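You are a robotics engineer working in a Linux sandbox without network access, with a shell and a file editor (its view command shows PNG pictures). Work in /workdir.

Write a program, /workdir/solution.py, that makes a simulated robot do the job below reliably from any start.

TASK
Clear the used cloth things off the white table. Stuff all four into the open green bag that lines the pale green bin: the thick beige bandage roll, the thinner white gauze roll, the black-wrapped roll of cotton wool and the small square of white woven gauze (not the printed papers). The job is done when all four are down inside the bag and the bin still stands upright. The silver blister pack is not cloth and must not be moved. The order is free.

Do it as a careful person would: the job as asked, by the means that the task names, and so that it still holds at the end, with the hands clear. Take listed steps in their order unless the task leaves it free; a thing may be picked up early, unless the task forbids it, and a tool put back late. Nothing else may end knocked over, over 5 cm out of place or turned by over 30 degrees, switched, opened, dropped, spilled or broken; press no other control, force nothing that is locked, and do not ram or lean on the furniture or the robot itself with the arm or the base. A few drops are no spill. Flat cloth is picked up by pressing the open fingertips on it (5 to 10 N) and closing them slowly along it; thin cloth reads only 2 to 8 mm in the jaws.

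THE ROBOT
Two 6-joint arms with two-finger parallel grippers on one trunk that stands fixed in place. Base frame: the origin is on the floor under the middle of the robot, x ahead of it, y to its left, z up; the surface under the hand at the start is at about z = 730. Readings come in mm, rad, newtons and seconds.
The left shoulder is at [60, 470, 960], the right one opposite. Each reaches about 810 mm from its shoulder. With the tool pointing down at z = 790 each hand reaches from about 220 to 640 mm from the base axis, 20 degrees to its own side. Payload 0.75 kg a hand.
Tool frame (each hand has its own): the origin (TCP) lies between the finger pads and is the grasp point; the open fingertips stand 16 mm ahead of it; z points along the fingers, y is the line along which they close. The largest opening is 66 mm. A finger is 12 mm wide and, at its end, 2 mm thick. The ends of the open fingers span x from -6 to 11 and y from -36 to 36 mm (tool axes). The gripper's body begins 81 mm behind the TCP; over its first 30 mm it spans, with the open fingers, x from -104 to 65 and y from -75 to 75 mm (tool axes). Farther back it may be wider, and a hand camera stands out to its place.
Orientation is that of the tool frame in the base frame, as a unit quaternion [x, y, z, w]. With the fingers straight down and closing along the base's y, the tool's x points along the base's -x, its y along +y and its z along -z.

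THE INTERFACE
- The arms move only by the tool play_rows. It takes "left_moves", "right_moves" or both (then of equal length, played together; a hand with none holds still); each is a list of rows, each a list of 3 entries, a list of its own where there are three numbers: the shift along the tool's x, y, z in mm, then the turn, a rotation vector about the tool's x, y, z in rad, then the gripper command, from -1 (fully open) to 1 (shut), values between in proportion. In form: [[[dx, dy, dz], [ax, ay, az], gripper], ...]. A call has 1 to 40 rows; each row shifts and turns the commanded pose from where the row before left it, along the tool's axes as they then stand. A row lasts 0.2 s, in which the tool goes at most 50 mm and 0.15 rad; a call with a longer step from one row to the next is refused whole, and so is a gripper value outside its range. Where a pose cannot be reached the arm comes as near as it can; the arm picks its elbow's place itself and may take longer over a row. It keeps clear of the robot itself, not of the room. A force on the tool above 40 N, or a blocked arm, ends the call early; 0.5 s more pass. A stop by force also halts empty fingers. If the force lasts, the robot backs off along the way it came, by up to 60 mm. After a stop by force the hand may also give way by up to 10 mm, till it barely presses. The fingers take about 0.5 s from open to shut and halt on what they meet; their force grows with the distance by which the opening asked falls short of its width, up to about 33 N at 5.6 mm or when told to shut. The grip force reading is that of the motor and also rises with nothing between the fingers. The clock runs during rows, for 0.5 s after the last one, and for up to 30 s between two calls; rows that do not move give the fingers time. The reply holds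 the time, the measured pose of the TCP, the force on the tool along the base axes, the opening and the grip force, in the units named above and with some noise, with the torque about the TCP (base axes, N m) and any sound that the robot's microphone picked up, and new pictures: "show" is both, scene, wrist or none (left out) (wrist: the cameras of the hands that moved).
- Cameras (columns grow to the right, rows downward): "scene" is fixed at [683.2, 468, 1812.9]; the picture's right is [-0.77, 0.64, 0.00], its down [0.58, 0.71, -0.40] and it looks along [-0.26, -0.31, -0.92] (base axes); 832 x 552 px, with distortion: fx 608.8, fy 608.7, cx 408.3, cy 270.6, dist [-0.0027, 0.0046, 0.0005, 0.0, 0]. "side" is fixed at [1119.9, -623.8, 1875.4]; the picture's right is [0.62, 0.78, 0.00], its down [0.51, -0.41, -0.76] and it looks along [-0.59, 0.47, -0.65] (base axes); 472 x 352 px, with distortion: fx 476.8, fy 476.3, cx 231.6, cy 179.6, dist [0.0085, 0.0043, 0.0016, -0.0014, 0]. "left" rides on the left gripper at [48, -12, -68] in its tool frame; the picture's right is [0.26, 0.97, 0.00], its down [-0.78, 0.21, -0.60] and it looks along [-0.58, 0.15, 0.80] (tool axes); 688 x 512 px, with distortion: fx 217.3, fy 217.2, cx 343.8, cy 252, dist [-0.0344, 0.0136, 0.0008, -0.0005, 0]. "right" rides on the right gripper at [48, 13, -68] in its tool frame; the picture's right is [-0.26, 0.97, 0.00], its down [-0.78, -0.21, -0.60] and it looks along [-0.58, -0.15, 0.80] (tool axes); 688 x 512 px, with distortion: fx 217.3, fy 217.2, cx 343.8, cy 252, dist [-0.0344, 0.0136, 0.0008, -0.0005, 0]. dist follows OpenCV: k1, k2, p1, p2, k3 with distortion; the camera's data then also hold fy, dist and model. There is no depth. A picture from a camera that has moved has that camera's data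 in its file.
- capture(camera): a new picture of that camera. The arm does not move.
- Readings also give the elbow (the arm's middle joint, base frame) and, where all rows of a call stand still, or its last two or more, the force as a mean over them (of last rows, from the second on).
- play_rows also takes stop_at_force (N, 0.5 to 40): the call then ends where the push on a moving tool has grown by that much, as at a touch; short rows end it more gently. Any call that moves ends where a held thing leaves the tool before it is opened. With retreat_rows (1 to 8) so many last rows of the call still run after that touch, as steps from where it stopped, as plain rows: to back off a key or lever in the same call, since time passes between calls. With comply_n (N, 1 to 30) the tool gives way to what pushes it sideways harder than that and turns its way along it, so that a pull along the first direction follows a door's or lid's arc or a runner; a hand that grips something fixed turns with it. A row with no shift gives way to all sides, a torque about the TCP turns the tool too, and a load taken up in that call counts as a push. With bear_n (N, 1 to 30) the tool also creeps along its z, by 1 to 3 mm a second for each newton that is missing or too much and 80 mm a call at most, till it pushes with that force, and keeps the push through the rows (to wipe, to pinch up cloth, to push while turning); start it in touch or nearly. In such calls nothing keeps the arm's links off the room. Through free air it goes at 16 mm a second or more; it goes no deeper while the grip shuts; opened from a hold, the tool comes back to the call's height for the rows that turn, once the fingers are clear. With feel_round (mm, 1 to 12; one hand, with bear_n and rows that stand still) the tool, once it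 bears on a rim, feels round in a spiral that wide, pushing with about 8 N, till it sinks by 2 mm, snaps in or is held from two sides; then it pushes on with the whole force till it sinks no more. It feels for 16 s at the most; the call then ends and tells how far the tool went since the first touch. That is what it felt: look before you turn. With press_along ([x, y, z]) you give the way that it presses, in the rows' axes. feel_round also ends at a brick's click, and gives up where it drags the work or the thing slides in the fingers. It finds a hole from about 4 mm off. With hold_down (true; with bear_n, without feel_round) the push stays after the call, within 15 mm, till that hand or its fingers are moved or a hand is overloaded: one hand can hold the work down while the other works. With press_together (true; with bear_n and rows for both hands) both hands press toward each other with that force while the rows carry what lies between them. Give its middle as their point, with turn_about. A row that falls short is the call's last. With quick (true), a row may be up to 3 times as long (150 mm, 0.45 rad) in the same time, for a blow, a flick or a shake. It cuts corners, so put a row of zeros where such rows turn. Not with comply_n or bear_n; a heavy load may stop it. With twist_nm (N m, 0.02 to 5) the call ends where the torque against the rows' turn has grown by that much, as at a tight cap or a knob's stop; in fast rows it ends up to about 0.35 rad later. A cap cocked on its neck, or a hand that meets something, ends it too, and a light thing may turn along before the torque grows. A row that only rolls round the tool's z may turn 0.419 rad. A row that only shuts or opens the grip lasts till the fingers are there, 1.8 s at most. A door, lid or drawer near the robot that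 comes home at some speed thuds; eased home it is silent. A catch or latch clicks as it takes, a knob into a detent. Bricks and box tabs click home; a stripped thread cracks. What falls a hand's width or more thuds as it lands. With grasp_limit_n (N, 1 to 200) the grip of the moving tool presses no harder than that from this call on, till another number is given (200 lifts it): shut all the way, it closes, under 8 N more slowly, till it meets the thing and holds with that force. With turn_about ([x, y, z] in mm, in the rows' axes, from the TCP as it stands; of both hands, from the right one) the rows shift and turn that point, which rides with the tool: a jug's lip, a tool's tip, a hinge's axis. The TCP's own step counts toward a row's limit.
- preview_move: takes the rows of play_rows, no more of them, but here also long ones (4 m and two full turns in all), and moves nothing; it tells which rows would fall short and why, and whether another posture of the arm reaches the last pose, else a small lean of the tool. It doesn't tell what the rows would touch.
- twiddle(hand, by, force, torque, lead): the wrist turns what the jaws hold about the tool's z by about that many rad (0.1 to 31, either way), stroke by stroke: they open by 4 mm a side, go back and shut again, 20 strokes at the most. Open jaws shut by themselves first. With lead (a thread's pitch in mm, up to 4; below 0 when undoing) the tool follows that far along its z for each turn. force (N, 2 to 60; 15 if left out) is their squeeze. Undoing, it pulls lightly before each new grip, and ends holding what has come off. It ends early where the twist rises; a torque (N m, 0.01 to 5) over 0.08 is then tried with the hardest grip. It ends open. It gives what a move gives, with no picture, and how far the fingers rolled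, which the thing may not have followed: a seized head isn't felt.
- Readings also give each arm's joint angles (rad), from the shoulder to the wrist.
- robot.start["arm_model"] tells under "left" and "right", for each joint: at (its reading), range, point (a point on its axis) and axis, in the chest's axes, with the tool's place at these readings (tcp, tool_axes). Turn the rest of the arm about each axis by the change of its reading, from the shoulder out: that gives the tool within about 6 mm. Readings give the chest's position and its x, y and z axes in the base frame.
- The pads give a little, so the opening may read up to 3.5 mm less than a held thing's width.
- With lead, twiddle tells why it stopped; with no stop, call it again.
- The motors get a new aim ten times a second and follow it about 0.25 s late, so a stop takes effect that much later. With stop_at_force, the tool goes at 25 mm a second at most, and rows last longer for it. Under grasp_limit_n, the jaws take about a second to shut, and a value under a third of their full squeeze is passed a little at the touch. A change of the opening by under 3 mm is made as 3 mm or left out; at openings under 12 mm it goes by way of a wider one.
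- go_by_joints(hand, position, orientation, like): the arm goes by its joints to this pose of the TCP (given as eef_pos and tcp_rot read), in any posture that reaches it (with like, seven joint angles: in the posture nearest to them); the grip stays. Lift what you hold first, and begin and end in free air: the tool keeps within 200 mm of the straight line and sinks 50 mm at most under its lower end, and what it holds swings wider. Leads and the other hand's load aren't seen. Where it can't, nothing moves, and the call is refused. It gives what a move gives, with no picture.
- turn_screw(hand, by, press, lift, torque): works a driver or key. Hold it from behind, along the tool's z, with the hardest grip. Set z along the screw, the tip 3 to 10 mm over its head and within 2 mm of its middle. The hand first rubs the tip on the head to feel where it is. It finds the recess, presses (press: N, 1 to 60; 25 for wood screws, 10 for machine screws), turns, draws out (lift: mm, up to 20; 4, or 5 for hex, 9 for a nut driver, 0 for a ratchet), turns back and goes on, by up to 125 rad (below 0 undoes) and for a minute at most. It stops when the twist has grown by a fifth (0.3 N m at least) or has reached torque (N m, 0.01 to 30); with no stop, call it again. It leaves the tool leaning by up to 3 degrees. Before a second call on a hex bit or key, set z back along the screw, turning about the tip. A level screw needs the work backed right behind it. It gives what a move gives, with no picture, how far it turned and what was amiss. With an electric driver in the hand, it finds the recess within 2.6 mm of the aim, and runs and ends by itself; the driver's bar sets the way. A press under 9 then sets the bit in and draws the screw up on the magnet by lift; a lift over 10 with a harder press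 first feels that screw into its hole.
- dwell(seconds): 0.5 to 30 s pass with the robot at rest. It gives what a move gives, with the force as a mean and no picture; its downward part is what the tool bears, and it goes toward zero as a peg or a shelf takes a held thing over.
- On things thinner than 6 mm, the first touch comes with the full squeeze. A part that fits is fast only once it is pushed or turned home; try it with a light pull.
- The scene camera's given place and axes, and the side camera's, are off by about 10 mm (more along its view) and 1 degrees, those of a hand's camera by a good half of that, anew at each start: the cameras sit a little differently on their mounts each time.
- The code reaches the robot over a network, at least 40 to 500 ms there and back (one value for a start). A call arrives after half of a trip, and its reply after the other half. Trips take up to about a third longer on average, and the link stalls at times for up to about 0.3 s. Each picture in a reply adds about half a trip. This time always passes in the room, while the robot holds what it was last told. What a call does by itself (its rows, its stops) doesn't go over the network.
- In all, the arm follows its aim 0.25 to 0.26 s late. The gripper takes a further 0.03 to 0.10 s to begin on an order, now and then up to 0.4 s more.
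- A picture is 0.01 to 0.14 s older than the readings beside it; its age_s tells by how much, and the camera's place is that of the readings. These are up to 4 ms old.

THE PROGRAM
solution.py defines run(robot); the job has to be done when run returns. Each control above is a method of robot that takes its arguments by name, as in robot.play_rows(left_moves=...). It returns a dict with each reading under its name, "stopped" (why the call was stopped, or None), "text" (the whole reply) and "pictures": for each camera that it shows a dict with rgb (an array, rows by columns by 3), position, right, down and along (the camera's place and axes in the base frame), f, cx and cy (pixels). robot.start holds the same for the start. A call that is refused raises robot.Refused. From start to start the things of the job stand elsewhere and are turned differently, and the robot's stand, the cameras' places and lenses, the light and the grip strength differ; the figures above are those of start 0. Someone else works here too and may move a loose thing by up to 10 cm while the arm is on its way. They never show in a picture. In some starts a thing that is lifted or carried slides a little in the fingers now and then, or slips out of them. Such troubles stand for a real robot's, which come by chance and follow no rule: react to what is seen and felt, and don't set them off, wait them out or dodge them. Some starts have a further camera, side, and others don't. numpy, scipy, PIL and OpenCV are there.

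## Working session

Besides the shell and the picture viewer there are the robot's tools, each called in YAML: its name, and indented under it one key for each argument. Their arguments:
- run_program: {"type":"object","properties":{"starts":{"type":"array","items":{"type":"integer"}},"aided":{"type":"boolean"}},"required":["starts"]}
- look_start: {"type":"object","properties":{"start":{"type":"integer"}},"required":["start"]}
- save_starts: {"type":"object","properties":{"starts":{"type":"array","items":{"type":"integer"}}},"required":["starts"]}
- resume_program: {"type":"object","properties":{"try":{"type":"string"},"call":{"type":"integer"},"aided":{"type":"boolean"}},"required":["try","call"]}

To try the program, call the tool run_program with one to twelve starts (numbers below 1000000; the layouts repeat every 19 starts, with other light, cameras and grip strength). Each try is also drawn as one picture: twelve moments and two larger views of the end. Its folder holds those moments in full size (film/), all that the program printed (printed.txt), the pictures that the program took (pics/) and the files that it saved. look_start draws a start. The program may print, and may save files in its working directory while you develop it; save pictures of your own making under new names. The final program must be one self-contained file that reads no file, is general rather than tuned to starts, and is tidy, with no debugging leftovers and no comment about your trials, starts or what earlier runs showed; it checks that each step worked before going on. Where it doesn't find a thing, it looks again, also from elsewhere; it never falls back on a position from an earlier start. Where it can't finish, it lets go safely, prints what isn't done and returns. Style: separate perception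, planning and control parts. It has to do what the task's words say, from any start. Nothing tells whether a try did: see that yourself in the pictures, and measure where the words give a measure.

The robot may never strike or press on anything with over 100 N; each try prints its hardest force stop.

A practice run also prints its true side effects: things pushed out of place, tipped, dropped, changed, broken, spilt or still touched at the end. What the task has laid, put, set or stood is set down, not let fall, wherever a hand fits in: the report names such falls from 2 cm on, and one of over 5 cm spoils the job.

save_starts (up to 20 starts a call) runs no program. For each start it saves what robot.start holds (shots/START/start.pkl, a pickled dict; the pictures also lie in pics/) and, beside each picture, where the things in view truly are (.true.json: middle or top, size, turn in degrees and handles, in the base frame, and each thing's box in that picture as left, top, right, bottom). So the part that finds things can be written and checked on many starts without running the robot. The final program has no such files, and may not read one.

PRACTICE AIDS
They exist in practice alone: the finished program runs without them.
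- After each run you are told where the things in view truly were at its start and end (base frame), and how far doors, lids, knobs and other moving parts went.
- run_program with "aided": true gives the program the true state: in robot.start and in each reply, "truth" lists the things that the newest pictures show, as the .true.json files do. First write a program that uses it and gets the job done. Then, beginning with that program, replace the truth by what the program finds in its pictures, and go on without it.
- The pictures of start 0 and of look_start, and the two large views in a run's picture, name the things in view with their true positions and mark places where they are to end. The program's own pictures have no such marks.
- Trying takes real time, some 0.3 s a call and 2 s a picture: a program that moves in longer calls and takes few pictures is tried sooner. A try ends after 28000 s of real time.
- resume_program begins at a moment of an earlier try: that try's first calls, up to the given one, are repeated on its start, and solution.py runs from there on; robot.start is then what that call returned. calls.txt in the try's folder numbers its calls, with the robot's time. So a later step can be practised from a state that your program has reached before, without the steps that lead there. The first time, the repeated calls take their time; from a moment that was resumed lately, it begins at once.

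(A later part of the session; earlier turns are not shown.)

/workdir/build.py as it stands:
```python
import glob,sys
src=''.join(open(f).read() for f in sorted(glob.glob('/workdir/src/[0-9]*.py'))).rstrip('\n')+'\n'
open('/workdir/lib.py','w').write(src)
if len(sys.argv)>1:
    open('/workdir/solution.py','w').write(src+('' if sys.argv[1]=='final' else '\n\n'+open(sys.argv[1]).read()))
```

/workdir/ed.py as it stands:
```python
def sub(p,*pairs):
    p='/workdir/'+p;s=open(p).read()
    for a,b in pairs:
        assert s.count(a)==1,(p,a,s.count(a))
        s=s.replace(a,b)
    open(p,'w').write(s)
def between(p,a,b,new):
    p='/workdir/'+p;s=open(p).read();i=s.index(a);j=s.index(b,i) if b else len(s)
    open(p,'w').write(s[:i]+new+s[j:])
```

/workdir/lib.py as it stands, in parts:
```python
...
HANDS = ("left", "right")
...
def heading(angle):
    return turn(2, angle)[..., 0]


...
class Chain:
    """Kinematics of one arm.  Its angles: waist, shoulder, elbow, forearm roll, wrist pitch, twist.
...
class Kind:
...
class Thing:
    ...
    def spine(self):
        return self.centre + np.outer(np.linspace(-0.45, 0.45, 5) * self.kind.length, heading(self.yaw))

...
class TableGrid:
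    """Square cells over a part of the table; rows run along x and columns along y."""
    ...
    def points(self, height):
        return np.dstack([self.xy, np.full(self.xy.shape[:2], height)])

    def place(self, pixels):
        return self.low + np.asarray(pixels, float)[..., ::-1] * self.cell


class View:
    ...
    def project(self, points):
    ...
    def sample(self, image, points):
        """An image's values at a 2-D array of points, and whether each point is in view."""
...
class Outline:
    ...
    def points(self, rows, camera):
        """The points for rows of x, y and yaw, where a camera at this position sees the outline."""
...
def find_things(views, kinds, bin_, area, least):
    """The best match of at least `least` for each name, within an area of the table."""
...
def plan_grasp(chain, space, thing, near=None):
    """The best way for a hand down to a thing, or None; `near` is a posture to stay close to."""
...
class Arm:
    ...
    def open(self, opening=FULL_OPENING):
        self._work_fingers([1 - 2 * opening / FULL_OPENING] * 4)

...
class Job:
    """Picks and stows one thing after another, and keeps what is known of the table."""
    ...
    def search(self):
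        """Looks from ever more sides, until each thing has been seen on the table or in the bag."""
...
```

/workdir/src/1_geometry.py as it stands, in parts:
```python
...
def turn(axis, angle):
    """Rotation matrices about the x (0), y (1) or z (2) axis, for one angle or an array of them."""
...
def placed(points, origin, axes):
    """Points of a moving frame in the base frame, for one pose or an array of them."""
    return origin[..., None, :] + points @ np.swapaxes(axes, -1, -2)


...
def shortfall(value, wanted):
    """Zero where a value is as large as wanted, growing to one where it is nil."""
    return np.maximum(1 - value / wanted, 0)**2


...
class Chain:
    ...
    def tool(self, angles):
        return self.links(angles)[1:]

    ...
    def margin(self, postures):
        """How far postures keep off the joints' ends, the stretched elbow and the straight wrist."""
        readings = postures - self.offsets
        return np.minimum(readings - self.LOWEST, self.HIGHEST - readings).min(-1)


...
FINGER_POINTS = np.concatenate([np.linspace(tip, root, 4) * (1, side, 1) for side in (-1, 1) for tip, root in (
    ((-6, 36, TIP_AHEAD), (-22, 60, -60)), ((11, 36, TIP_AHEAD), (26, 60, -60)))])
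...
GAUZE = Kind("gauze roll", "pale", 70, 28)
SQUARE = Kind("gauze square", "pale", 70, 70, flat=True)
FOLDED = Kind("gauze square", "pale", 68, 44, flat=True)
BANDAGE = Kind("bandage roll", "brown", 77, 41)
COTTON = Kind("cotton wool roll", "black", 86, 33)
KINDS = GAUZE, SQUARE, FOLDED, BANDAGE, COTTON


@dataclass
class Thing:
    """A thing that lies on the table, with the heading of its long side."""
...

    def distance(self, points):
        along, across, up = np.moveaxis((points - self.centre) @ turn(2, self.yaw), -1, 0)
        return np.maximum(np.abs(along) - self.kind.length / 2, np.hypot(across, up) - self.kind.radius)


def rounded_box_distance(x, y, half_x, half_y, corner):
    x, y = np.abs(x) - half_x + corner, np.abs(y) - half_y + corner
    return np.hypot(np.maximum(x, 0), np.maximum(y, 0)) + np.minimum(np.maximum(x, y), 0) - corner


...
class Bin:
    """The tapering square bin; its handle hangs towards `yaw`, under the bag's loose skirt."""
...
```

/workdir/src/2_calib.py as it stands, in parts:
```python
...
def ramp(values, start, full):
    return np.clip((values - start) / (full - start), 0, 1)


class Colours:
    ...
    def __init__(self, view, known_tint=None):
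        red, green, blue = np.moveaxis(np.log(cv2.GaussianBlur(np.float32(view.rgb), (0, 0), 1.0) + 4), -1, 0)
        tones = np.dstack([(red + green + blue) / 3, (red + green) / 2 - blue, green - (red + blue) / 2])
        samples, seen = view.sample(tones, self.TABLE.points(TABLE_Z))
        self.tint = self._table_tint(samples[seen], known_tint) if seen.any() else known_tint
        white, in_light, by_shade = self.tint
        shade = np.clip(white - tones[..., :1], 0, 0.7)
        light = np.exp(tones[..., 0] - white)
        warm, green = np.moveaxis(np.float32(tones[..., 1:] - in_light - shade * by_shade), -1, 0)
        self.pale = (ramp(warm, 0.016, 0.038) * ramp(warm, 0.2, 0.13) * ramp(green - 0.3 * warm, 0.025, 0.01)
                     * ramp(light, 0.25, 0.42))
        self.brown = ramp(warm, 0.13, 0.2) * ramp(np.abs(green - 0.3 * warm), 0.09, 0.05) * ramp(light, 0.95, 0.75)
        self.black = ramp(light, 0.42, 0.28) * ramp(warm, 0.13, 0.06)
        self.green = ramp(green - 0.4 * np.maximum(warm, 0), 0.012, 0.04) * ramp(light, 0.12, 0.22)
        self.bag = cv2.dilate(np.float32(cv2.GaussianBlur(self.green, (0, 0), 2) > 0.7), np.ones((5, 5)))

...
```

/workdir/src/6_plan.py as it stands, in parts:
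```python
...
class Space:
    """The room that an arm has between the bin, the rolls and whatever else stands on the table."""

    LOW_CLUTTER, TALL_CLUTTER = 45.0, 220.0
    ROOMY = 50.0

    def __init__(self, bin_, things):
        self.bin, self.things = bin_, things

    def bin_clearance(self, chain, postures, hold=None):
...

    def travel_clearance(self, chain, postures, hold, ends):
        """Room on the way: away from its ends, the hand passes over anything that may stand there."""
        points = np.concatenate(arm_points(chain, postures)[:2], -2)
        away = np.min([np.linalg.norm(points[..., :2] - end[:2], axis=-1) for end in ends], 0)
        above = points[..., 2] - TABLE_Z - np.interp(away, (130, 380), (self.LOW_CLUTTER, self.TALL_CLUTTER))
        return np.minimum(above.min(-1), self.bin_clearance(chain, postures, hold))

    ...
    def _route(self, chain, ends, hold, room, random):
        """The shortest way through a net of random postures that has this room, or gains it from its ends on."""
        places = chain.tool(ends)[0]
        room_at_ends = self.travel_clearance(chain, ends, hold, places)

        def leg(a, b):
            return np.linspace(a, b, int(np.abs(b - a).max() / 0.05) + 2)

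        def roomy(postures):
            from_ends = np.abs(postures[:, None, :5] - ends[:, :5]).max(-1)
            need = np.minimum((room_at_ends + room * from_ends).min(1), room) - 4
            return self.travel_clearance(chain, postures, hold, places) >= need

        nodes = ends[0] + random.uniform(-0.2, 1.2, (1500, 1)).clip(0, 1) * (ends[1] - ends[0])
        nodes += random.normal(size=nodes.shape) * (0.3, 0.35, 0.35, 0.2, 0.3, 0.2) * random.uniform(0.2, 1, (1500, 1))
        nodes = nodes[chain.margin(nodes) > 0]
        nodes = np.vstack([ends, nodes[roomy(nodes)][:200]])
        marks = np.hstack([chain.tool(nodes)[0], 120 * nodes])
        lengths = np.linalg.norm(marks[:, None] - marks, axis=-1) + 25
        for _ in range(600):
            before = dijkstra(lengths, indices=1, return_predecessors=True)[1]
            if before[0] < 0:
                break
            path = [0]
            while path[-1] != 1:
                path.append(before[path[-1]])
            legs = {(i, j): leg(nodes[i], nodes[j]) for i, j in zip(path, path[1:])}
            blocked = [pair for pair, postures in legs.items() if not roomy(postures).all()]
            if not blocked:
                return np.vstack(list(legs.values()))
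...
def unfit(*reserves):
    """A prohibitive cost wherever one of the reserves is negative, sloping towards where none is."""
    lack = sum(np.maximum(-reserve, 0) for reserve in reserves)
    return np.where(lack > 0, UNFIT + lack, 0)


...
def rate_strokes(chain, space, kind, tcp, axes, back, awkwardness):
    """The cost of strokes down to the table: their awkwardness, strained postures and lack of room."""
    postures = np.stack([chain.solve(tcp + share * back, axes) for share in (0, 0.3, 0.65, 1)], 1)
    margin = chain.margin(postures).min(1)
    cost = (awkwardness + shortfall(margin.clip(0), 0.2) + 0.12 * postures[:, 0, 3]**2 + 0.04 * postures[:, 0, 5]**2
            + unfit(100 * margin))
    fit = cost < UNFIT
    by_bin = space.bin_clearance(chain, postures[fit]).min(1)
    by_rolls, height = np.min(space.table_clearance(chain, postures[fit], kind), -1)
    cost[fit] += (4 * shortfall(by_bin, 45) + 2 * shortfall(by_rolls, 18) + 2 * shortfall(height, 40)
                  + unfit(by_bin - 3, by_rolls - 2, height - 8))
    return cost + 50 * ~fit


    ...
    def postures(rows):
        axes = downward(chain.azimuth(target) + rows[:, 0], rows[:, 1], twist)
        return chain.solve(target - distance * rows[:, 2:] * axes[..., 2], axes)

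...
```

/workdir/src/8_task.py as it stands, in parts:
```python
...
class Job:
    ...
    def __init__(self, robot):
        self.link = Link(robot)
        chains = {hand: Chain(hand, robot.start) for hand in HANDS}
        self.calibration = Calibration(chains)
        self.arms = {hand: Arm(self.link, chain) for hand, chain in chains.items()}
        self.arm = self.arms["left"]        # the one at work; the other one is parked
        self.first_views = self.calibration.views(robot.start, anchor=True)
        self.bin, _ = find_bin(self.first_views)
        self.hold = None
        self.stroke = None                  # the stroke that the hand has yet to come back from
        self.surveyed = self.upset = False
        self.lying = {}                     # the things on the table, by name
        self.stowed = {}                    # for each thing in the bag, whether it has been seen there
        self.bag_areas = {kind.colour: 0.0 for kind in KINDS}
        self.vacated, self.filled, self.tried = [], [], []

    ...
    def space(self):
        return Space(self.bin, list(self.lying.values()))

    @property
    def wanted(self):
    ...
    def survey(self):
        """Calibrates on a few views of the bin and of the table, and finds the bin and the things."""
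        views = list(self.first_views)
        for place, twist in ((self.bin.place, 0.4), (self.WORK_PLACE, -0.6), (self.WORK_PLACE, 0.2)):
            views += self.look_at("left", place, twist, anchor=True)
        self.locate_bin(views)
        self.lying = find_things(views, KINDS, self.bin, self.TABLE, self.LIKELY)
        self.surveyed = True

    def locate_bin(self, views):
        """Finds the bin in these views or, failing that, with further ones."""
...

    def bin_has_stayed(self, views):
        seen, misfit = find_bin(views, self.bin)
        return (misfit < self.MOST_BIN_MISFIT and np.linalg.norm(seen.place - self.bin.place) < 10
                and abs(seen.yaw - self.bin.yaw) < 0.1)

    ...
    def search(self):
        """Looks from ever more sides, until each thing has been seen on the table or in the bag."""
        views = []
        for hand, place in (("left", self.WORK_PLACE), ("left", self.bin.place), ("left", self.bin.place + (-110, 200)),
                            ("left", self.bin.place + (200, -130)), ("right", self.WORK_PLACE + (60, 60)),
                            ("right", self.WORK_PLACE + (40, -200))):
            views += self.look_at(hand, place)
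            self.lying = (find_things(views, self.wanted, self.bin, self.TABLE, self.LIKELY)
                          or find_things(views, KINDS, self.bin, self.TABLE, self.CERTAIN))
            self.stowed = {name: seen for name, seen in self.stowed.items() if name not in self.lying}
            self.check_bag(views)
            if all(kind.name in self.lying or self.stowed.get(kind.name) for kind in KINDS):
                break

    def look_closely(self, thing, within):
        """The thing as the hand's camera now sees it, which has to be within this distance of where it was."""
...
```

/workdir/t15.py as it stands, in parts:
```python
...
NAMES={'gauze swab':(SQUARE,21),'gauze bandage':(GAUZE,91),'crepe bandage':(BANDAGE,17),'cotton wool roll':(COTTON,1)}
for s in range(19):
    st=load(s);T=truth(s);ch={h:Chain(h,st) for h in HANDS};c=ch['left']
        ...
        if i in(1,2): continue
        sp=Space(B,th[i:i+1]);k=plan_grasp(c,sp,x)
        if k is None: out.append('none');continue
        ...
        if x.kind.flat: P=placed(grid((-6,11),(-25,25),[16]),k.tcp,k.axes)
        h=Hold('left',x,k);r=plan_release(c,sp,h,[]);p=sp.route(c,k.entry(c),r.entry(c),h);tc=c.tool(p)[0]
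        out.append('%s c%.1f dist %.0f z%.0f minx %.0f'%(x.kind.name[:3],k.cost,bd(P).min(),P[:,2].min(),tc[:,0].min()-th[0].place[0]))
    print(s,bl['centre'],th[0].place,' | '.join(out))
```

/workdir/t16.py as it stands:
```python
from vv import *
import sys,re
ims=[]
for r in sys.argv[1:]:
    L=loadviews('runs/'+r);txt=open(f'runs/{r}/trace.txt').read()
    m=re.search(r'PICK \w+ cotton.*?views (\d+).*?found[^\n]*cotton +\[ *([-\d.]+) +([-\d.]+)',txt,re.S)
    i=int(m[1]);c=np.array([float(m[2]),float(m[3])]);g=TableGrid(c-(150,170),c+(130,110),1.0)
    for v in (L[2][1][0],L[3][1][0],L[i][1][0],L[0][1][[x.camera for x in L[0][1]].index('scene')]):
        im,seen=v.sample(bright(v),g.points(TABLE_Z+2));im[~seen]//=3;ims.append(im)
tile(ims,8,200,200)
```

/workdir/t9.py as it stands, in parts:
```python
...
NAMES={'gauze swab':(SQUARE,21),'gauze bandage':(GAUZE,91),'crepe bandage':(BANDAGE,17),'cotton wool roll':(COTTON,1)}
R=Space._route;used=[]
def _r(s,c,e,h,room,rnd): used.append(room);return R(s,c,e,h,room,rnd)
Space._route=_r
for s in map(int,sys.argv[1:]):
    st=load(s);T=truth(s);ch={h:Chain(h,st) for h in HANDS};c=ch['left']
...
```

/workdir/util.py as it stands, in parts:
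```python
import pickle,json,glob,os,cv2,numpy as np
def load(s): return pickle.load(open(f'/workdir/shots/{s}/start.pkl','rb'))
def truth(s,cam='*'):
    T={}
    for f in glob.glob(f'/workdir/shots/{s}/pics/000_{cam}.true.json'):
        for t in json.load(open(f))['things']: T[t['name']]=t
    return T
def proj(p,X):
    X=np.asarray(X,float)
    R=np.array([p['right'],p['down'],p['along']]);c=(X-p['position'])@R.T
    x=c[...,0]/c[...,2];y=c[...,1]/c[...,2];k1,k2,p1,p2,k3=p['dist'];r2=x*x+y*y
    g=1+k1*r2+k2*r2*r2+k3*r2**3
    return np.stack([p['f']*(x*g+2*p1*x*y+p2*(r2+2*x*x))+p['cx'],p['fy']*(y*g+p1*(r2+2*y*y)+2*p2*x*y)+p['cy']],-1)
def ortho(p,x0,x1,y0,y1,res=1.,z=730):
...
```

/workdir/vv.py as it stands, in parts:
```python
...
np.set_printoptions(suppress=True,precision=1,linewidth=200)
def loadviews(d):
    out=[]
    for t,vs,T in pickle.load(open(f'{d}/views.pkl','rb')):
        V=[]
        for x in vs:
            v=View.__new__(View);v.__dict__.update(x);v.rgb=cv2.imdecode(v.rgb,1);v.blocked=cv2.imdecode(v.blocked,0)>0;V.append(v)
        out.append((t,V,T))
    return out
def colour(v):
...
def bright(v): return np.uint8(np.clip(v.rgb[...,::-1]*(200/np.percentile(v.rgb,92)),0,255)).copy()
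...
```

View /workdir/v/a.png

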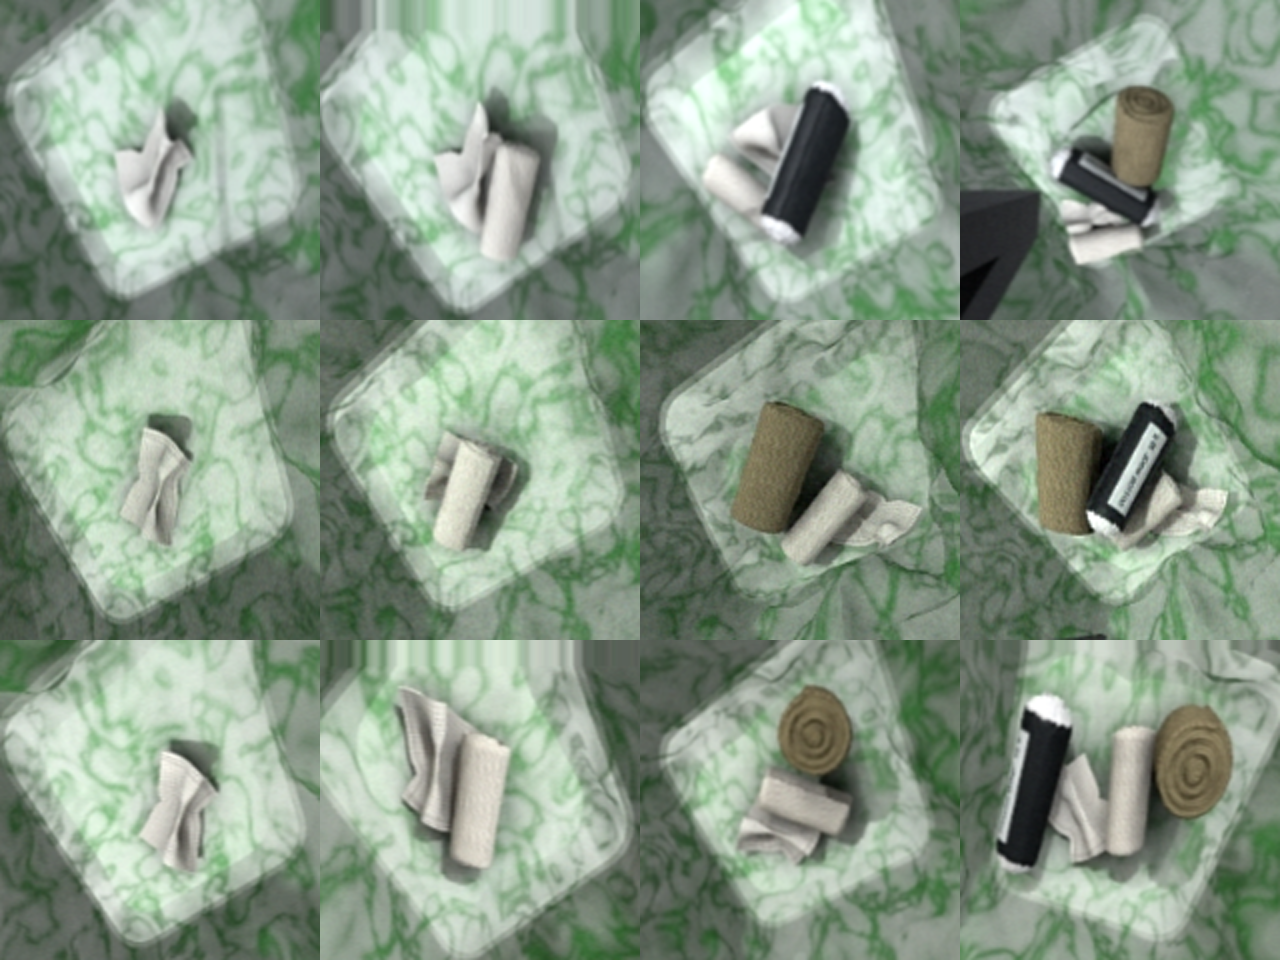

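```bash
cd /workdir && export OMP_NUM_THREADS=1; python3 - <<'E'
import re
for r in '009_start22 009_start56 011_start202 011_start201'.split():
    txt=open(f'/workdir/runs/{r}/trace.txt').read()
    m=re.search(r'PICK \w+ cotton.*?views (\d+).*?found[^\n]*cotton +\[ *([-\d.]+) +([-\d.]+)',txt,re.S);print(m.groups())
from vv import *
L=loadviews('runs/009_start22');print([(i,[ (v.camera,v.rgb.shape) for v in x[1]]) for i,x in enumerate(L[:6])])
g=TableGrid(np.array([450.5,-75.1])-(150,170),np.array([450.5,-75.1])+(130,110),1.0);print(g.xy.shape)
v=L[2][1][0];print(v.project(g.points(732.)).shape, bright(v).shape)
E
```

```text
('12', '450.5', '-75.1')
('12', '537.7', '-40.4')
('16', '499.6', '-27.')
('8', '497.9', '18.7')
[(0, [('scene', (552, 832, 3)), ('right', (512, 688, 3)), ('left', (512, 688, 3)), ('side', (352, 472, 3)), ('left', (414338, 1, 3)), ('left', (406103, 1, 3)), ('left', (407239, 1, 3))]), (1, [('left', (414338, 1, 3))]), (2, [('left', (406103, 1, 3))]), (3, [('left', (407239, 1, 3))]), (4, [('left', (512, 688, 3))]), (5, [('left', (512, 688, 3))])]
(280, 280, 2)
(280, 280, 2) (406103, 1, 3)
```

```bash
cd /workdir && export OMP_NUM_THREADS=1; python3 - <<'E'
from ed import *
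sub('vv.py',('v.rgb=cv2.imdecode(v.rgb,1);v.blocked=cv2.imdecode(v.blocked,0)>0;','v.rgb=dec(v.rgb,1);v.blocked=dec(v.blocked,0)>0;'),('def loadviews','''def dec(b,f):
    a=cv2.imdecode(b,0)
    return cv2.imdecode(a if a.shape[1]==1 else b,f)
def loadviews'''))
E
python3 t16.py 009_start22 009_start56 011_start202 011_start201 011_start102 011_start203 012_start303 012_start305 011_start101 011_start204
```

```text
(no output)
```

View /workdir/v/a.png

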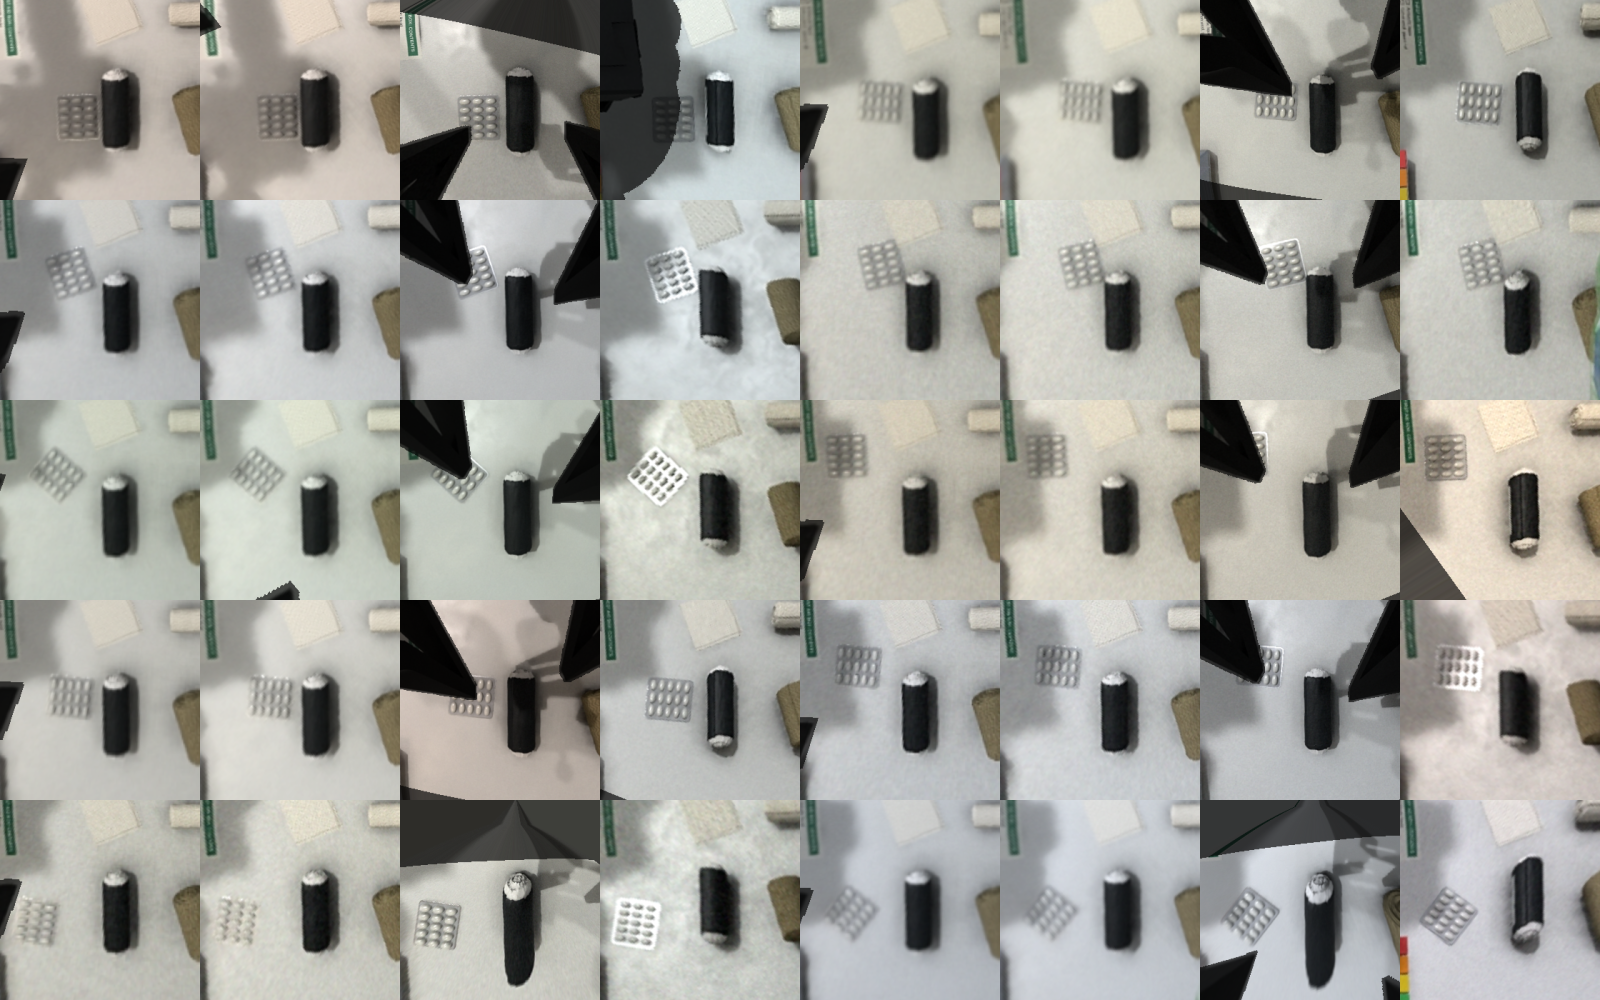

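```bash
cd /workdir && export OMP_NUM_THREADS=1; cat > t17.py <<'E'
from vv import *
from util import truth
import sys,re,time
BL=Kind('blister pack','dimpled',64,59,flat=True)
def dim(v,blk=7,a=.006,b=.014):
    g=np.log(cv2.GaussianBlur(np.float32(v.rgb),(0,0),1.0)+4).mean(2)
    e=np.sqrt(np.maximum(cv2.cornerMinEigenVal(g,blk,3),0))
    return e
ims=[]
for r in sorted(glob.glob('runs/01[012]_*')+glob.glob('runs/009_*')):
    L=loadviews(r);s=int(r.split('start')[1])%19;T=truth(s);c=np.array(T['blister pack']['centre'][:2])
    V=[colour(v) for x in L[:4] for v in x[1][:4 if x is L[0] else 1] if v.rgb.shape[1]>1 and v.tint]
    out=[]
    for v in V:
        e=dim(v);g=TableGrid(c-18,c+18,2.);val,seen=v.sample(e,g.points(732.));g2=TableGrid((560,-60),(640,0),2.);v2,s2=v.sample(e,TableGrid((300,-200),(700,200),4.).points(730.))
        if seen.mean()>.8: out.append('%s %.1f/%.1f'%(v.camera[:2],1000*np.median(val),1000*np.median(v2[s2])))
    print(r[5:],' '.join(out))
E
python3 t17.py
```

```text
009_start22 ri 53.3/9.6 le 45.5/20.5 si 49.0/10.2
009_start30 sc 58.6/7.4 ri 40.7/4.6 le 54.5/15.4 si 34.3/7.4
009_start33 sc 79.8/4.4 ri 52.9/4.5 le 32.8/7.5 si 52.0/8.1
009_start48 sc 61.0/10.3 ri 42.6/7.4 le 28.0/10.7 si 52.2/10.5
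009_start56 sc 94.9/5.8 ri 58.1/7.6 si 48.5/17.5
010_start101 sc 104.7/16.0 si 52.9/8.2
010_start102 sc 184.4/14.6 ri 37.0/5.8 le 54.6/5.0 si 41.6/6.5
010_start103 sc 62.8/6.6 le 58.7/9.0 si 27.7/9.9
010_start104 sc 76.1/5.0 ri 51.0/6.7 le 49.4/11.9 si 56.0/6.0
010_start107 sc 114.6/9.5 ri 40.4/8.9 le 85.7/5.3 si 49.5/5.7
010_start108 sc 64.4/10.0 ri 45.5/7.0 le 52.1/9.3 si 49.9/11.0
011_start101 sc 107.7/16.0 si 52.9/7.9 le 35.3/8.2 le 27.4/8.6
011_start102 sc 186.4/14.8 ri 38.1/5.8 le 54.7/4.9 si 40.4/6.5 le 50.4/4.4 le 45.4/4.7
011_start200 ri 38.4/6.8 le 40.3/9.8 le 37.2/4.6 le 34.7/5.9
011_start201 sc 73.4/9.3 ri 43.8/10.6 le 52.2/12.3 si 39.5/7.1 le 45.6/27.2 le 66.2/8.1 le 72.1/8.1
011_start202 sc 81.7/8.9 ri 52.4/6.8 le 73.7/5.6 si 27.8/7.8 le 75.2/3.9 le 77.2/4.0
011_start203 sc 63.8/8.5 ri 41.4/9.0 le 46.9/12.1 si 55.3/9.2 le 64.4/7.3 le 54.3/7.4
011_start204 sc 74.7/6.2 ri 42.5/4.5 le 38.8/8.6 si 33.7/9.5 le 35.4/4.3 le 36.6/5.6
011_start205 sc 63.0/8.5 le 55.7/8.1 si 38.9/7.8 le 51.2/7.0 le 40.7/6.7
012_start300 sc 79.4/3.6 ri 35.9/4.1 le 29.5/4.8 si 31.5/9.2 le 22.7/4.4
012_start301 sc 48.3/15.4 si 42.7/10.8 le 33.5/6.1 le 26.8/5.7
012_start302 sc 48.8/9.1 le 63.0/7.5 si 41.0/5.9 le 50.5/6.4 le 54.8/6.5
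012_start303 sc 79.6/5.9 ri 54.7/5.4 si 43.3/6.7 le 27.7/4.2 le 35.4/5.1
012_start304 sc 60.9/9.6 si 39.4/4.8 le 46.8/4.0 le 41.8/4.3
012_start305 sc 109.2/12.3 ri 55.9/8.1 le 49.6/8.4 si 56.3/7.2 le 49.0/6.3 le 50.9/6.3
```

```bash
cd /workdir && export OMP_NUM_THREADS=1; cat > /tmp/e3.py <<'E'
import sys; sys.path.insert(0,'/workdir')
from ed import *
sub('src/2_calib.py',('''        self.bag = cv2''','''        self.dimpled = ramp(np.sqrt(np.abs(cv2.cornerMinEigenVal(tones[..., 0], 5))), 0.014, 0.032)
        self.bag = cv2'''))
sub('src/1_geometry.py',('''KINDS = GAUZE, SQUARE, FOLDED, BANDAGE, COTTON
''','''KINDS = GAUZE, SQUARE, FOLDED, BANDAGE, COTTON
BLISTER = Kind("blister pack", "dimpled", 66, 62, flat=True)
'''))
E
python3 /tmp/e3.py; python3 build.py; cat > t17.py <<'E'
from vv import *
from util import truth
import sys,re,time
for r in sorted(glob.glob('runs/01[12]_*')):
    L=loadviews(r);s=int(r.split('start')[1])%19;T=truth(s);c=np.array(T['blister pack']['centre'][:2])
    V=[colour(v) for x in L[:4] for v in x[1][:4 if x is L[0] else 1] if v.rgb.shape[1]>1 and v.tint]
    B=Bin(np.array(T['waste bin']['centre'][:2]),np.radians(T['waste bin']['yaw']));t=time.process_time()
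    f=find_things(V,[BLISTER],B,Job.TABLE,.1)['blister pack'];t=time.process_time()-t
    for v in V:
        P=v.project(np.append(c,732.));m=np.zeros(v.blocked.shape,np.uint8);R=55*v.focal[0]/np.linalg.norm(np.append(c,732)-v.position)
        cv2.circle(m,np.int32(P).tolist(),int(R),1,-1);v.colours.dimpled[m>0]=0
    g=find_things(V,[BLISTER],B,Job.TABLE,.0).get('blister pack')
    print(r[5:],f.place-c,'yaw %.0f'%((np.degrees(f.yaw)-T['blister pack']['yaw']+45)%90-45),'s%.2f t%.1f'%(f.score,t),'next',g and (g.place,round(g.score,2)))
E
python3 t17.py
```

```text
011_start101 [ 2.4 -0. ] yaw -1 s0.62 t1.2 next (array([589.7, -27.4]), np.float64(0.51))
011_start102 [-4.   0.5] yaw 4 s0.70 t1.2 next (array([583.5, -24.5]), np.float64(0.44))
011_start200 [8.8 2.2] yaw -3 s0.66 t1.1 next (array([542.3, -24.9]), np.float64(0.42))
011_start201 [-2.  -0.4] yaw 1 s0.64 t1.2 next (array([535. ,  24.7]), np.float64(0.45))
011_start202 [ 58.3 684.6] yaw -9 s0.62 t1.2 next (array([508.3, 586.6]), np.float64(0.62))
011_start203 [ 7.7 -1.2] yaw 4 s0.67 t1.0 next (array([539.1, -25.9]), np.float64(0.48))
011_start204 [ 9.3 -1.4] yaw 2 s0.68 t0.8 next (array([546.6, -24.3]), np.float64(0.45))
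011_start205 [-4.7 -3.5] yaw -2 s0.52 t0.9 next (array([473.6, -31.2]), np.float64(0.45))
012_start300 [-2.3 -8. ] yaw -9 s0.45 t1.1 next (array([532.3, -25.2]), np.float64(0.41))
012_start301 [3.  0.2] yaw 1 s0.71 t1.0 next (array([591.3, -28.5]), np.float64(0.44))
012_start302 [-6.4  1.7] yaw -0 s0.67 t1.0 next (array([470.1, -29.7]), np.float64(0.47))
012_start303 [-5.1 -4.7] yaw -1 s0.67 t1.1 next (array([ 780.6, -215.6]), np.float64(0.43))
012_start304 [-5.5 -3.4] yaw -2 s0.67 t1.2 next (array([ 796.2, -202.6]), np.float64(0.5))
012_start305 [ 4.1 -3.3] yaw 3 s0.73 t1.2 next (array([537.9, -27.1]), np.float64(0.45))
```

```bash
cd /workdir && python3 - <<'E'
import glob,re
for f in sorted(glob.glob('runs/0[01][9012]_*/trace.txt')):
    L=open(f).read().split('\n')
    for i,l in enumerate(L):
        m=re.search(r'GRIP op ([\d.]+) off \[([^\]]*)\]',l)
        if m and float(m[1])>5 and float(m[2].split()[2])<-2.9:
            mv=[x for x in L[i-9:i] if ' mv ' in x][-5:];ln=[x for x in L[:i] if 'lined' in x][-1]
            print(f[5:18],ln[14:75],'off',m[2],'|',' '.join(re.search(r'err \[([^\]]*)\]',x)[1].split()[2] for x in mv),'Fz',' '.join(re.search(r'F \[([^\]]*)\]',x)[1].split()[2] for x in mv[-2:]))
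E
```

```text
009_start22/t  [317.9 -86.4 757.4] cost 1.6 lean 8 tilt 6 clear 36 off -1.3 -1.4 -3.  | 0.6 0.6 0.9 0.2 0.3 Fz 5.6 3.3
010_start104/  [489.3 -23.8 754.5] cost 1.3 lean 34 tilt 1 clear 72 off  0.1 -0.5 -3.  | 0.1 0.8 -1.9 2.7 -2.8 Fz 4.8 6.4
010_start108/  [373.5  76.9 754.1] cost 0.7 lean 17 tilt -0 clear 34 off -0.3  1.  -3.  | 1.8 7.2 2.6 -0.8 0.5 Fz 4.8 4.6
011_start200/  [378.5  76.5 754.1] cost 0.7 lean 18 tilt -0 clear 35 off -1.1  2.7 -6.4 | 5.9 6.7 -6.3 -3.9 -6.5 Fz -0.7 -6.7
011_start201/  [367.6 111.4 753.6] cost 1.5 lean 35 tilt 0 clear 34 off -0.6  1.5 -3.7 | 7.8 3.1 -6.1 -4.5 -4.6 Fz -2.4 -9.6
011_start203/  [375.1  74.8 754. ] cost 0.7 lean 15 tilt 0 clear 35 off  0.9  2.1 -3.5 | 5.7 -2.2 -0.2 -0.2 -1.9 Fz 3.9 2.8
011_start204/  [379.7  75.8 754.1] cost 0.9 lean 24 tilt 0 clear 38 off -0.1  3.5 -5.6 | 1.2 4.5 5.5 -3.6 -4.8 Fz 4.5 -0.9
012_start300/  [372.5  74.2 753.3] cost 0.4 lean 3 tilt 0 clear 62 off -1.5  1.1 -3.6 | 0.1 -1.7 0.9 0. -0.6 Fz 5.1 4.9
012_start301/  [500.5  46.4 754.3] cost 0.7 lean 21 tilt 0 clear 66 off  1.6  1.9 -3.8 | 2.2 -2.7 1.7 1.3 -1.8 Fz 5. 4.2
012_start303/  [406.9 115.2 753.9] cost 3.2 lean 36 tilt 1 clear 29 off -0.3  2.2 -3.  | 8.7 -2.3 -1.4 0.3 -2. Fz 4.9 5.9
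012_start303/  [391.8 -39.4 758.5] cost 0.7 lean 12 tilt 8 clear 47 off -0.4  0.9 -3.  | 4.2 -4.2 3.3 1.8 -2.9 Fz 5.4 4.
```

```bash
cd /workdir && export OMP_NUM_THREADS=1; cat > /tmp/e4.py <<'E'
import sys; sys.path.insert(0,'/workdir')
from ed import *
sub('src/6_plan.py',
('''    """The room that an arm has between the bin, the rolls and whatever else stands on the table."""''',
'''    """The room that an arm has between the bin, the rolls, the blister pack and whatever else is on the table."""'''),
('''    def __init__(self, bin_, things):
        self.bin, self.things = bin_, things
''','''    def __init__(self, bin_, things, blister):
        self.bin, self.things, self.blister = bin_, things, blister
'''),
('''    def travel_clearance(self''','''    def blister_clearance(self, tcp, axes):
        """The fingers' room by the blister pack; their height over it counts for more, being better known."""
        if self.blister is None:
            return np.inf
        along, across, up = np.moveaxis(self.blister.local(placed(FINGER_POINTS, tcp, axes)), -1, 0)
        beside = rounded_box_distance(along, across, BLISTER.length / 2, BLISTER.width / 2, 0)
        return np.maximum(beside, 2.5 * (up - 3)).min(-1)

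    def travel_clearance(self'''),
('''            return self.travel_clearance(chain, postures, hold, places) >= need
''','''            over_table = chain.tool(postures)[0][:, 0] > nearest
            return over_table & (self.travel_clearance(chain, postures, hold, places) >= need)
'''),
('''        room_at_ends = self.travel_clearance(chain, ends, hold, places)
''','''        room_at_ends = self.travel_clearance(chain, ends, hold, places)
        # Room permitting, a held thing is not carried out towards the table's near edge.
        nearest = places[:, 0].min() - 5 if hold and room > 30 else -np.inf
'''),
('''    cost = (awkwardness + shortfall(margin.clip(0), 0.2) + 0.12 * postures[:, 0, 3]**2 + 0.04 * postures[:, 0, 5]**2
            + unfit(100 * margin))''','''    cost = (awkwardness + shortfall(margin.clip(0), 0.2) + 0.12 * postures[:, 0, 3]**2 + 0.04 * postures[:, 0, 5]**2
            + 4 * shortfall(space.blister_clearance(tcp, axes), 18) + unfit(100 * margin))'''))
sub('src/1_geometry.py',
('''    def distance(self, points):
        along, across, up = np.moveaxis((points - self.centre) @ turn(2, self.yaw), -1, 0)
''','''    def local(self, points):
        return (points - self.centre) @ turn(2, self.yaw)

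    def distance(self, points):
        along, across, up = np.moveaxis(self.local(points), -1, 0)
'''))
sub('src/8_task.py',
('''list(self.lying.values()))

''','''list(self.lying.values()), self.blister)

'''),
('''        self.hold = None
        self.stroke = None ''','''        self.blister = self.hold = None
        self.stroke = None '''),
('''        self.lying = find_things(views, KINDS, self.bin, self.TABLE, self.LIKELY)
        self.surveyed = True
''','''        self.lying = find_things(views, KINDS, self.bin, self.TABLE, self.LIKELY)
        self.locate_blister(views)
        self.surveyed = True
'''),
('''    def bin_has_stayed(self''','''    def locate_blister(self, views):
        """Finds the blister pack, if it lies near the things."""
        if self.lying:
            places = np.array([thing.place for thing in self.lying.values()])
            area = TableGrid(places.min(0) - 150, places.max(0) + 150, 4.0)
            self.blister = find_things(views, [BLISTER], self.bin, area, self.PLAUSIBLE).get(BLISTER.name)

    def bin_has_stayed(self'''),
('''            if all(kind.name in self.lying or self.stowed.get(kind.name) for kind in KINDS):
                break
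''','''            if all(kind.name in self.lying or self.stowed.get(kind.name) for kind in KINDS):
                break
        self.locate_blister(views)
'''))
E
python3 /tmp/e4.py; python3 build.py; python3 - <<'E'
from ed import *
sub('t15.py',("sp=Space(B,th[i:i+1]);","sp=Space(B,th[i:i+1],Thing(BLISTER,np.array(bl['centre'][:2]),np.radians(bl['yaw'])));"),("p=sp.route","t=time.process_time();p=sp.route"),("minx %.0f'%(","minx %.0f n%d t%.1f room %d'%("),("th[0].place[0]))","th[0].place[0],len(p),time.process_time()-t,used[-1]))"),("for s in range","R=Space._route;used=[]\ndef _r(s,c,e,h,room,rnd): used.append(room);return R(s,c,e,h,room,rnd)\nSpace._route=_r\nfor s in range"))
E
python3 t15.py
```

```text
0 [523.0, -186.0, 732.0] [320. -90.] gau c0.3 dist 162 z731 minx -13 n43 t1.4 room 50 | cot c2.2 dist 76 z737 minx 69 n48 t2.4 room 50
1 [441.0, -115.0, 732.0] [370. -40.] gau c0.1 dist 50 z731 minx -10 n20 t0.8 room 50 | cot c1.5 dist 26 z737 minx 70 n30 t2.5 room 50
2 [447.0, -91.0, 732.0] [370. -40.] gau c0.1 dist 34 z731 minx -11 n20 t1.0 room 50 | cot c1.5 dist 11 z737 minx 52 n25 t5.6 room 35
3 [465.0, -138.0, 732.0] [320. -90.] gau c0.3 dist 91 z731 minx -17 n26 t0.7 room 50 | cot c3.0 dist 2 z737 minx 73 n27 t10.2 room 25
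4 [623.0, -149.0, 732.0] [370. -40.] gau c0.1 dist 214 z731 minx -11 n33 t1.1 room 50 | cot c1.5 dist 116 z737 minx 68 n32 t3.2 room 50
5 [412.0, -93.0, 732.0] [320. -40.] gau c0.0 dist 55 z731 minx -4 n51 t0.8 room 50 | cot c0.9 dist 10 z737 minx 82 n28 t1.7 room 50
6 [572.0, -146.0, 732.0] [420. -40.] gau c0.4 dist 128 z731 minx -20 n24 t0.6 room 50 | cot c3.0 dist 50 z737 minx 57 n34 t4.6 room 35
7 [500.0, -115.0, 732.0] [420. -40.] gau c0.4 dist 66 z731 minx -19 n31 t2.3 room 50 | cot c3.0 dist 23 z737 minx 69 n32 t6.2 room 35
8 [533.0, -109.0, 732.0] [370. -40.] gau c0.1 dist 114 z731 minx -11 n27 t1.1 room 50 | cot c1.6 dist 28 z737 minx 45 n59 t1.3 room 50
9 [514.0, -119.0, 732.0] [370. -40.] gau c0.1 dist 111 z731 minx -11 n35 t1.1 room 50 | cot c1.5 dist 16 z737 minx 54 n69 t1.2 room 50
10 [492.0, -164.0, 732.0] [370. -40.] gau c0.2 dist 127 z731 minx -14 n47 t1.4 room 50 | cot c2.4 dist 56 z737 minx 54 n50 t9.6 room 15
11 [440.0, -34.0, 732.0] [370.  10.] gau c0.0 dist 31 z731 minx -0 n41 t0.3 room 50 | cot c0.7 dist 28 z737 minx 69 n31 t1.7 room 50
12 [450.0, -98.0, 732.0] [370. -40.] gau c0.1 dist 48 z731 minx -10 n28 t1.5 room 50 | cot c1.5 dist 17 z737 minx 70 n52 t3.6 room 50
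13 [421.0, -130.0, 732.0] [370. -40.] gau c0.2 dist 56 z731 minx -12 n29 t0.6 room 50 | cot c2.4 dist 46 z737 minx 16 n44 t0.4 room 50
14 [511.0, -129.0, 732.0] [370. -40.] gau c0.2 dist 123 z731 minx -19 n56 t1.5 room 50 | cot c2.5 dist 31 z737 minx 47 n50 t2.7 room 50
15 [508.0, -224.0, 732.0] [370. -40.] gau c0.1 dist 179 z731 minx -11 n37 t1.1 room 50 | cot c1.5 dist 128 z737 minx 56 n24 t0.6 room 50
16 [633.0, -121.0, 732.0] [420. -40.] gau c0.4 dist 170 z731 minx -20 n46 t1.4 room 50 | cot c3.0 dist 81 z737 minx 8 n28 t9.9 room 25
17 [556.0, -101.0, 732.0] [370. -40.] gau c0.1 dist 131 z731 minx -11 n22 t0.5 room 50 | cot c1.5 dist 35 z737 minx 70 n59 t1.5 room 50
18 [533.0, -98.0, 732.0] [420. -40.] gau c0.5 dist 79 z731 minx -33 n42 t2.5 room 50 | cot c4.7 dist -1 z737 minx 14 n27 t9.3 room 25
```

```bash
cd /workdir && export OMP_NUM_THREADS=1; cat > /tmp/e5.py <<'E'
import sys; sys.path.insert(0,'/workdir')
from ed import *
sub('src/6_plan.py',
('''            over_table = chain.tool(postures)[0][:, 0] > nearest
            return over_table & (self.travel_clearance(chain, postures, hold, places) >= need)
''','''            return self.travel_clearance(chain, postures, hold, places) >= need
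'''),
('''        # Room permitting, a held thing is not carried out towards the table's near edge.
        nearest = places[:, 0].min() - 5 if hold and room > 30 else -np.inf
''',''),
('''        lengths = np.linalg.norm(marks[:, None] - marks, axis=-1) + 25
''','''        lengths = np.linalg.norm(marks[:, None] - marks, axis=-1) + 25
        if hold:        # better a detour than to carry a thing out over the table's near edge
            lengths += 8 * np.maximum(places[:, 0].min() - marks[:, 0], 0)
'''))
E
python3 /tmp/e5.py; python3 build.py; python3 t15.py | sed 's/\[[^]]*\]//g'
```

```text
0   gau c0.3 dist 162 z731 minx -13 n43 t1.1 room 50 | cot c2.2 dist 76 z737 minx 69 n48 t1.3 room 50
1   gau c0.1 dist 50 z731 minx -10 n21 t0.9 room 50 | cot c1.5 dist 26 z737 minx 70 n27 t1.0 room 50
2   gau c0.1 dist 34 z731 minx -11 n20 t0.5 room 50 | cot c1.5 dist 11 z737 minx 52 n24 t1.2 room 50
3   gau c0.3 dist 91 z731 minx -17 n26 t0.3 room 50 | cot c3.0 dist 2 z737 minx 73 n27 t0.9 room 50
4   gau c0.1 dist 214 z731 minx -11 n33 t0.7 room 50 | cot c1.5 dist 116 z737 minx 68 n32 t1.8 room 50
5   gau c0.0 dist 55 z731 minx -4 n51 t0.8 room 50 | cot c0.9 dist 10 z737 minx 82 n28 t1.1 room 50
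6   gau c0.4 dist 128 z731 minx -20 n24 t0.6 room 50 | cot c3.0 dist 50 z737 minx 57 n32 t1.9 room 50
7   gau c0.4 dist 66 z731 minx -19 n31 t1.2 room 50 | cot c3.0 dist 23 z737 minx 69 n36 t1.7 room 50
8   gau c0.1 dist 114 z731 minx -11 n22 t0.8 room 50 | cot c1.6 dist 28 z737 minx 45 n59 t0.7 room 50
9   gau c0.1 dist 111 z731 minx -11 n35 t1.0 room 50 | cot c1.5 dist 16 z737 minx 54 n69 t0.6 room 50
10   gau c0.2 dist 127 z731 minx -14 n47 t0.8 room 50 | cot c2.4 dist 56 z737 minx 54 n49 t0.7 room 50
11   gau c0.0 dist 31 z731 minx -0 n41 t0.4 room 50 | cot c0.7 dist 28 z737 minx 69 n31 t0.7 room 50
12   gau c0.1 dist 48 z731 minx -10 n28 t1.1 room 50 | cot c1.5 dist 17 z737 minx 70 n54 t2.0 room 50
13   gau c0.2 dist 56 z731 minx -12 n29 t0.3 room 50 | cot c2.4 dist 46 z737 minx 16 n44 t0.2 room 50
14   gau c0.2 dist 123 z731 minx -19 n56 t0.6 room 50 | cot c2.5 dist 31 z737 minx 47 n50 t0.5 room 50
15   gau c0.1 dist 179 z731 minx -11 n32 t0.7 room 50 | cot c1.5 dist 128 z737 minx 56 n24 t0.2 room 50
16   gau c0.4 dist 170 z731 minx -20 n46 t0.6 room 50 | cot c3.0 dist 81 z737 minx 58 n28 t0.8 room 50
17   gau c0.1 dist 131 z731 minx -11 n22 t0.3 room 50 | cot c1.5 dist 35 z737 minx 70 n59 t0.5 room 50
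18   gau c0.5 dist 79 z731 minx -33 n44 t0.6 room 50 | cot c4.7 dist -1 z737 minx 14 n27 t0.7 room 50
```

```bash
cd /workdir && export OMP_NUM_THREADS=1; cat > t18.py <<'E'
from lib import *
from util import load,truth
import time,sys
np.set_printoptions(suppress=True,precision=0,linewidth=200)
NAMES={'gauze swab':(SQUARE,21),'gauze bandage':(GAUZE,91),'crepe bandage':(BANDAGE,17),'cotton wool roll':(COTTON,1)}
rng=np.random.default_rng(int(sys.argv[1]));N=0;bad=0
for s in range(int(sys.argv[1]),19,2):
    st=load(s);T=truth(s);ch={h:Chain(h,st) for h in HANDS}
    th=[Thing(k,np.array(T[n]['centre'][:2]),np.radians(y)) for n,(k,y) in NAMES.items()]
    B=Bin(np.array(T['waste bin']['centre'][:2]),np.radians(T['waste bin']['yaw']))
    for i,x0 in enumerate(th):
        for rep in range(4):
            while 1:
                x=Thing(x0.kind,x0.place+heading(rng.uniform(0,7))[:2]*rng.uniform(40,100),x0.yaw+rng.uniform(-.5,.5))
                if B.beside(x.spine()).min()>x.kind.width/2+10 and x.place[0]>th[0].place[0]-35: break
            sp=Space(B,[x],None);N+=1
            k=plan_grasp(ch['left'],sp,x)
            if k is None:
                r=plan_grasp(ch['right'],sp,x);bad+=r is None
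                print(s,x.kind.name,x.place,'beside %.0f'%B.beside(x.centre),'right',r and round(r.cost,1),flush=True)
print(N,bad)
E
(python3 t18.py 0 > /tmp/a0.txt & python3 t18.py 1 > /tmp/a1.txt; wait); cat /tmp/a0.txt /tmp/a1.txt
```

```text
2 cotton wool roll [540. -88.] beside 325 right 0.2
4 cotton wool roll [588. -40.] beside 277 right 1.4
6 cotton wool roll [550. -88.] beside 327 right 0.4
8 cotton wool roll [511. -86.] beside 354 right 0.1
14 bandage roll [602.  66.] beside 156 right None
16 cotton wool roll [608. -41.] beside 267 right 2.1
18 bandage roll [621. 122.] beside 119 right None
18 bandage roll [616.  31.] beside 182 right None
18 bandage roll [608. 113.] beside 115 right None
18 cotton wool roll [587. -87.] beside 277 right 0.7
18 cotton wool roll [633. -25.] beside 239 right 3.1
18 cotton wool roll [ 541. -110.] beside 289 right 0.2
160 4
1 cotton wool roll [537. -65.] beside 334 right 0.4
1 cotton wool roll [590. -52.] beside 333 right 1.4
3 bandage roll [484.  87.] beside 38 right None
3 bandage roll [517.  83.] beside 61 right 10.5
3 cotton wool roll [ 478. -153.] beside 271 right 0.0
3 cotton wool roll [526. -95.] beside 224 right 0.2
7 cotton wool roll [495. -68.] beside 298 right 0.1
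7 cotton wool roll [631.   5.] beside 232 right 5.4
7 cotton wool roll [640. -64.] beside 301 right 6.3
9 cotton wool roll [570. -80.] beside 373 right 0.5
11 bandage roll [492. 184.] beside 57 right None
11 bandage roll [520. 184.] beside 59 right None
144 3
```

```bash
cd /workdir && awk 'length>120{print FILENAME":"FNR": "$0}' src/*.py; python3 -m pyflakes lib.py 2>&1 | head; python3 - <<'E'
import re,collections
s=open('/workdir/lib.py').read()
c=collections.Counter(re.findall(r'[A-Za-z_]\w*',s))
names=set(re.findall(r'def (\w+)',s))|set(re.findall(r'\b([A-Z][A-Z_]+)\b',s))|set(re.findall(r'self\.(\w+)',s))
print([n for n in names if c[n]<2])
E
```

```text
src/2_calib.py:117:             samples = samples[(samples[:, 0] > known[0] - 1) & (np.abs(samples[:, 1:] - known[1]) < (0.028, 0.02)).all(1)]
src/2_calib.py:142:         usable = cv2.erode(np.uint8(seen), np.ones((7, 7))) & cv2.erode(np.uint8(~seen | (top > 0.3)), np.ones((21, 21)))
src/2_calib.py:166:         warp, agree = cv2.estimateAffine2D(mine[pairs[:, 0]], theirs[pairs[:, 1]], ransacReprojThreshold=2 + within / 40)
src/2_calib.py:237:             view.blocked = cv2.dilate(cv2.morphologyEx(fingers, cv2.MORPH_CLOSE, np.ones((21, 21))), np.ones((7, 7))) > 0
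src/4_find.py:25:                 + self.crosswise * across + self.bulge * (1 - face**2 - face * self.lengthwise) * np.cross(across, along))
src/4_find.py:80:         rays.append(view.position + way * ((heights - view.position[2]) / (Bin.RIM_Z - view.position[2]))[:, None, None])
src/4_find.py:87:         surely, perhaps = 0.5 - 0.5 * np.tanh([(beside + slack)[:5].min(0), (beside - slack).min(0)] / np.array(softness))
src/6_plan.py:208:         return tcp, spin @ hold.grasp.axes, spin @ hold.grasp.back, 3 * shortfall(space.bin.beside(centre), 220) + centre[:, 0] / 100
python3.13: No module named pyflakes
['INTER_NEAREST', 'TCP', 'MORPH_CLOSE', 'MORPH_OPEN', 'INTER_LINEAR', 'BORDER_REPLICATE']
```

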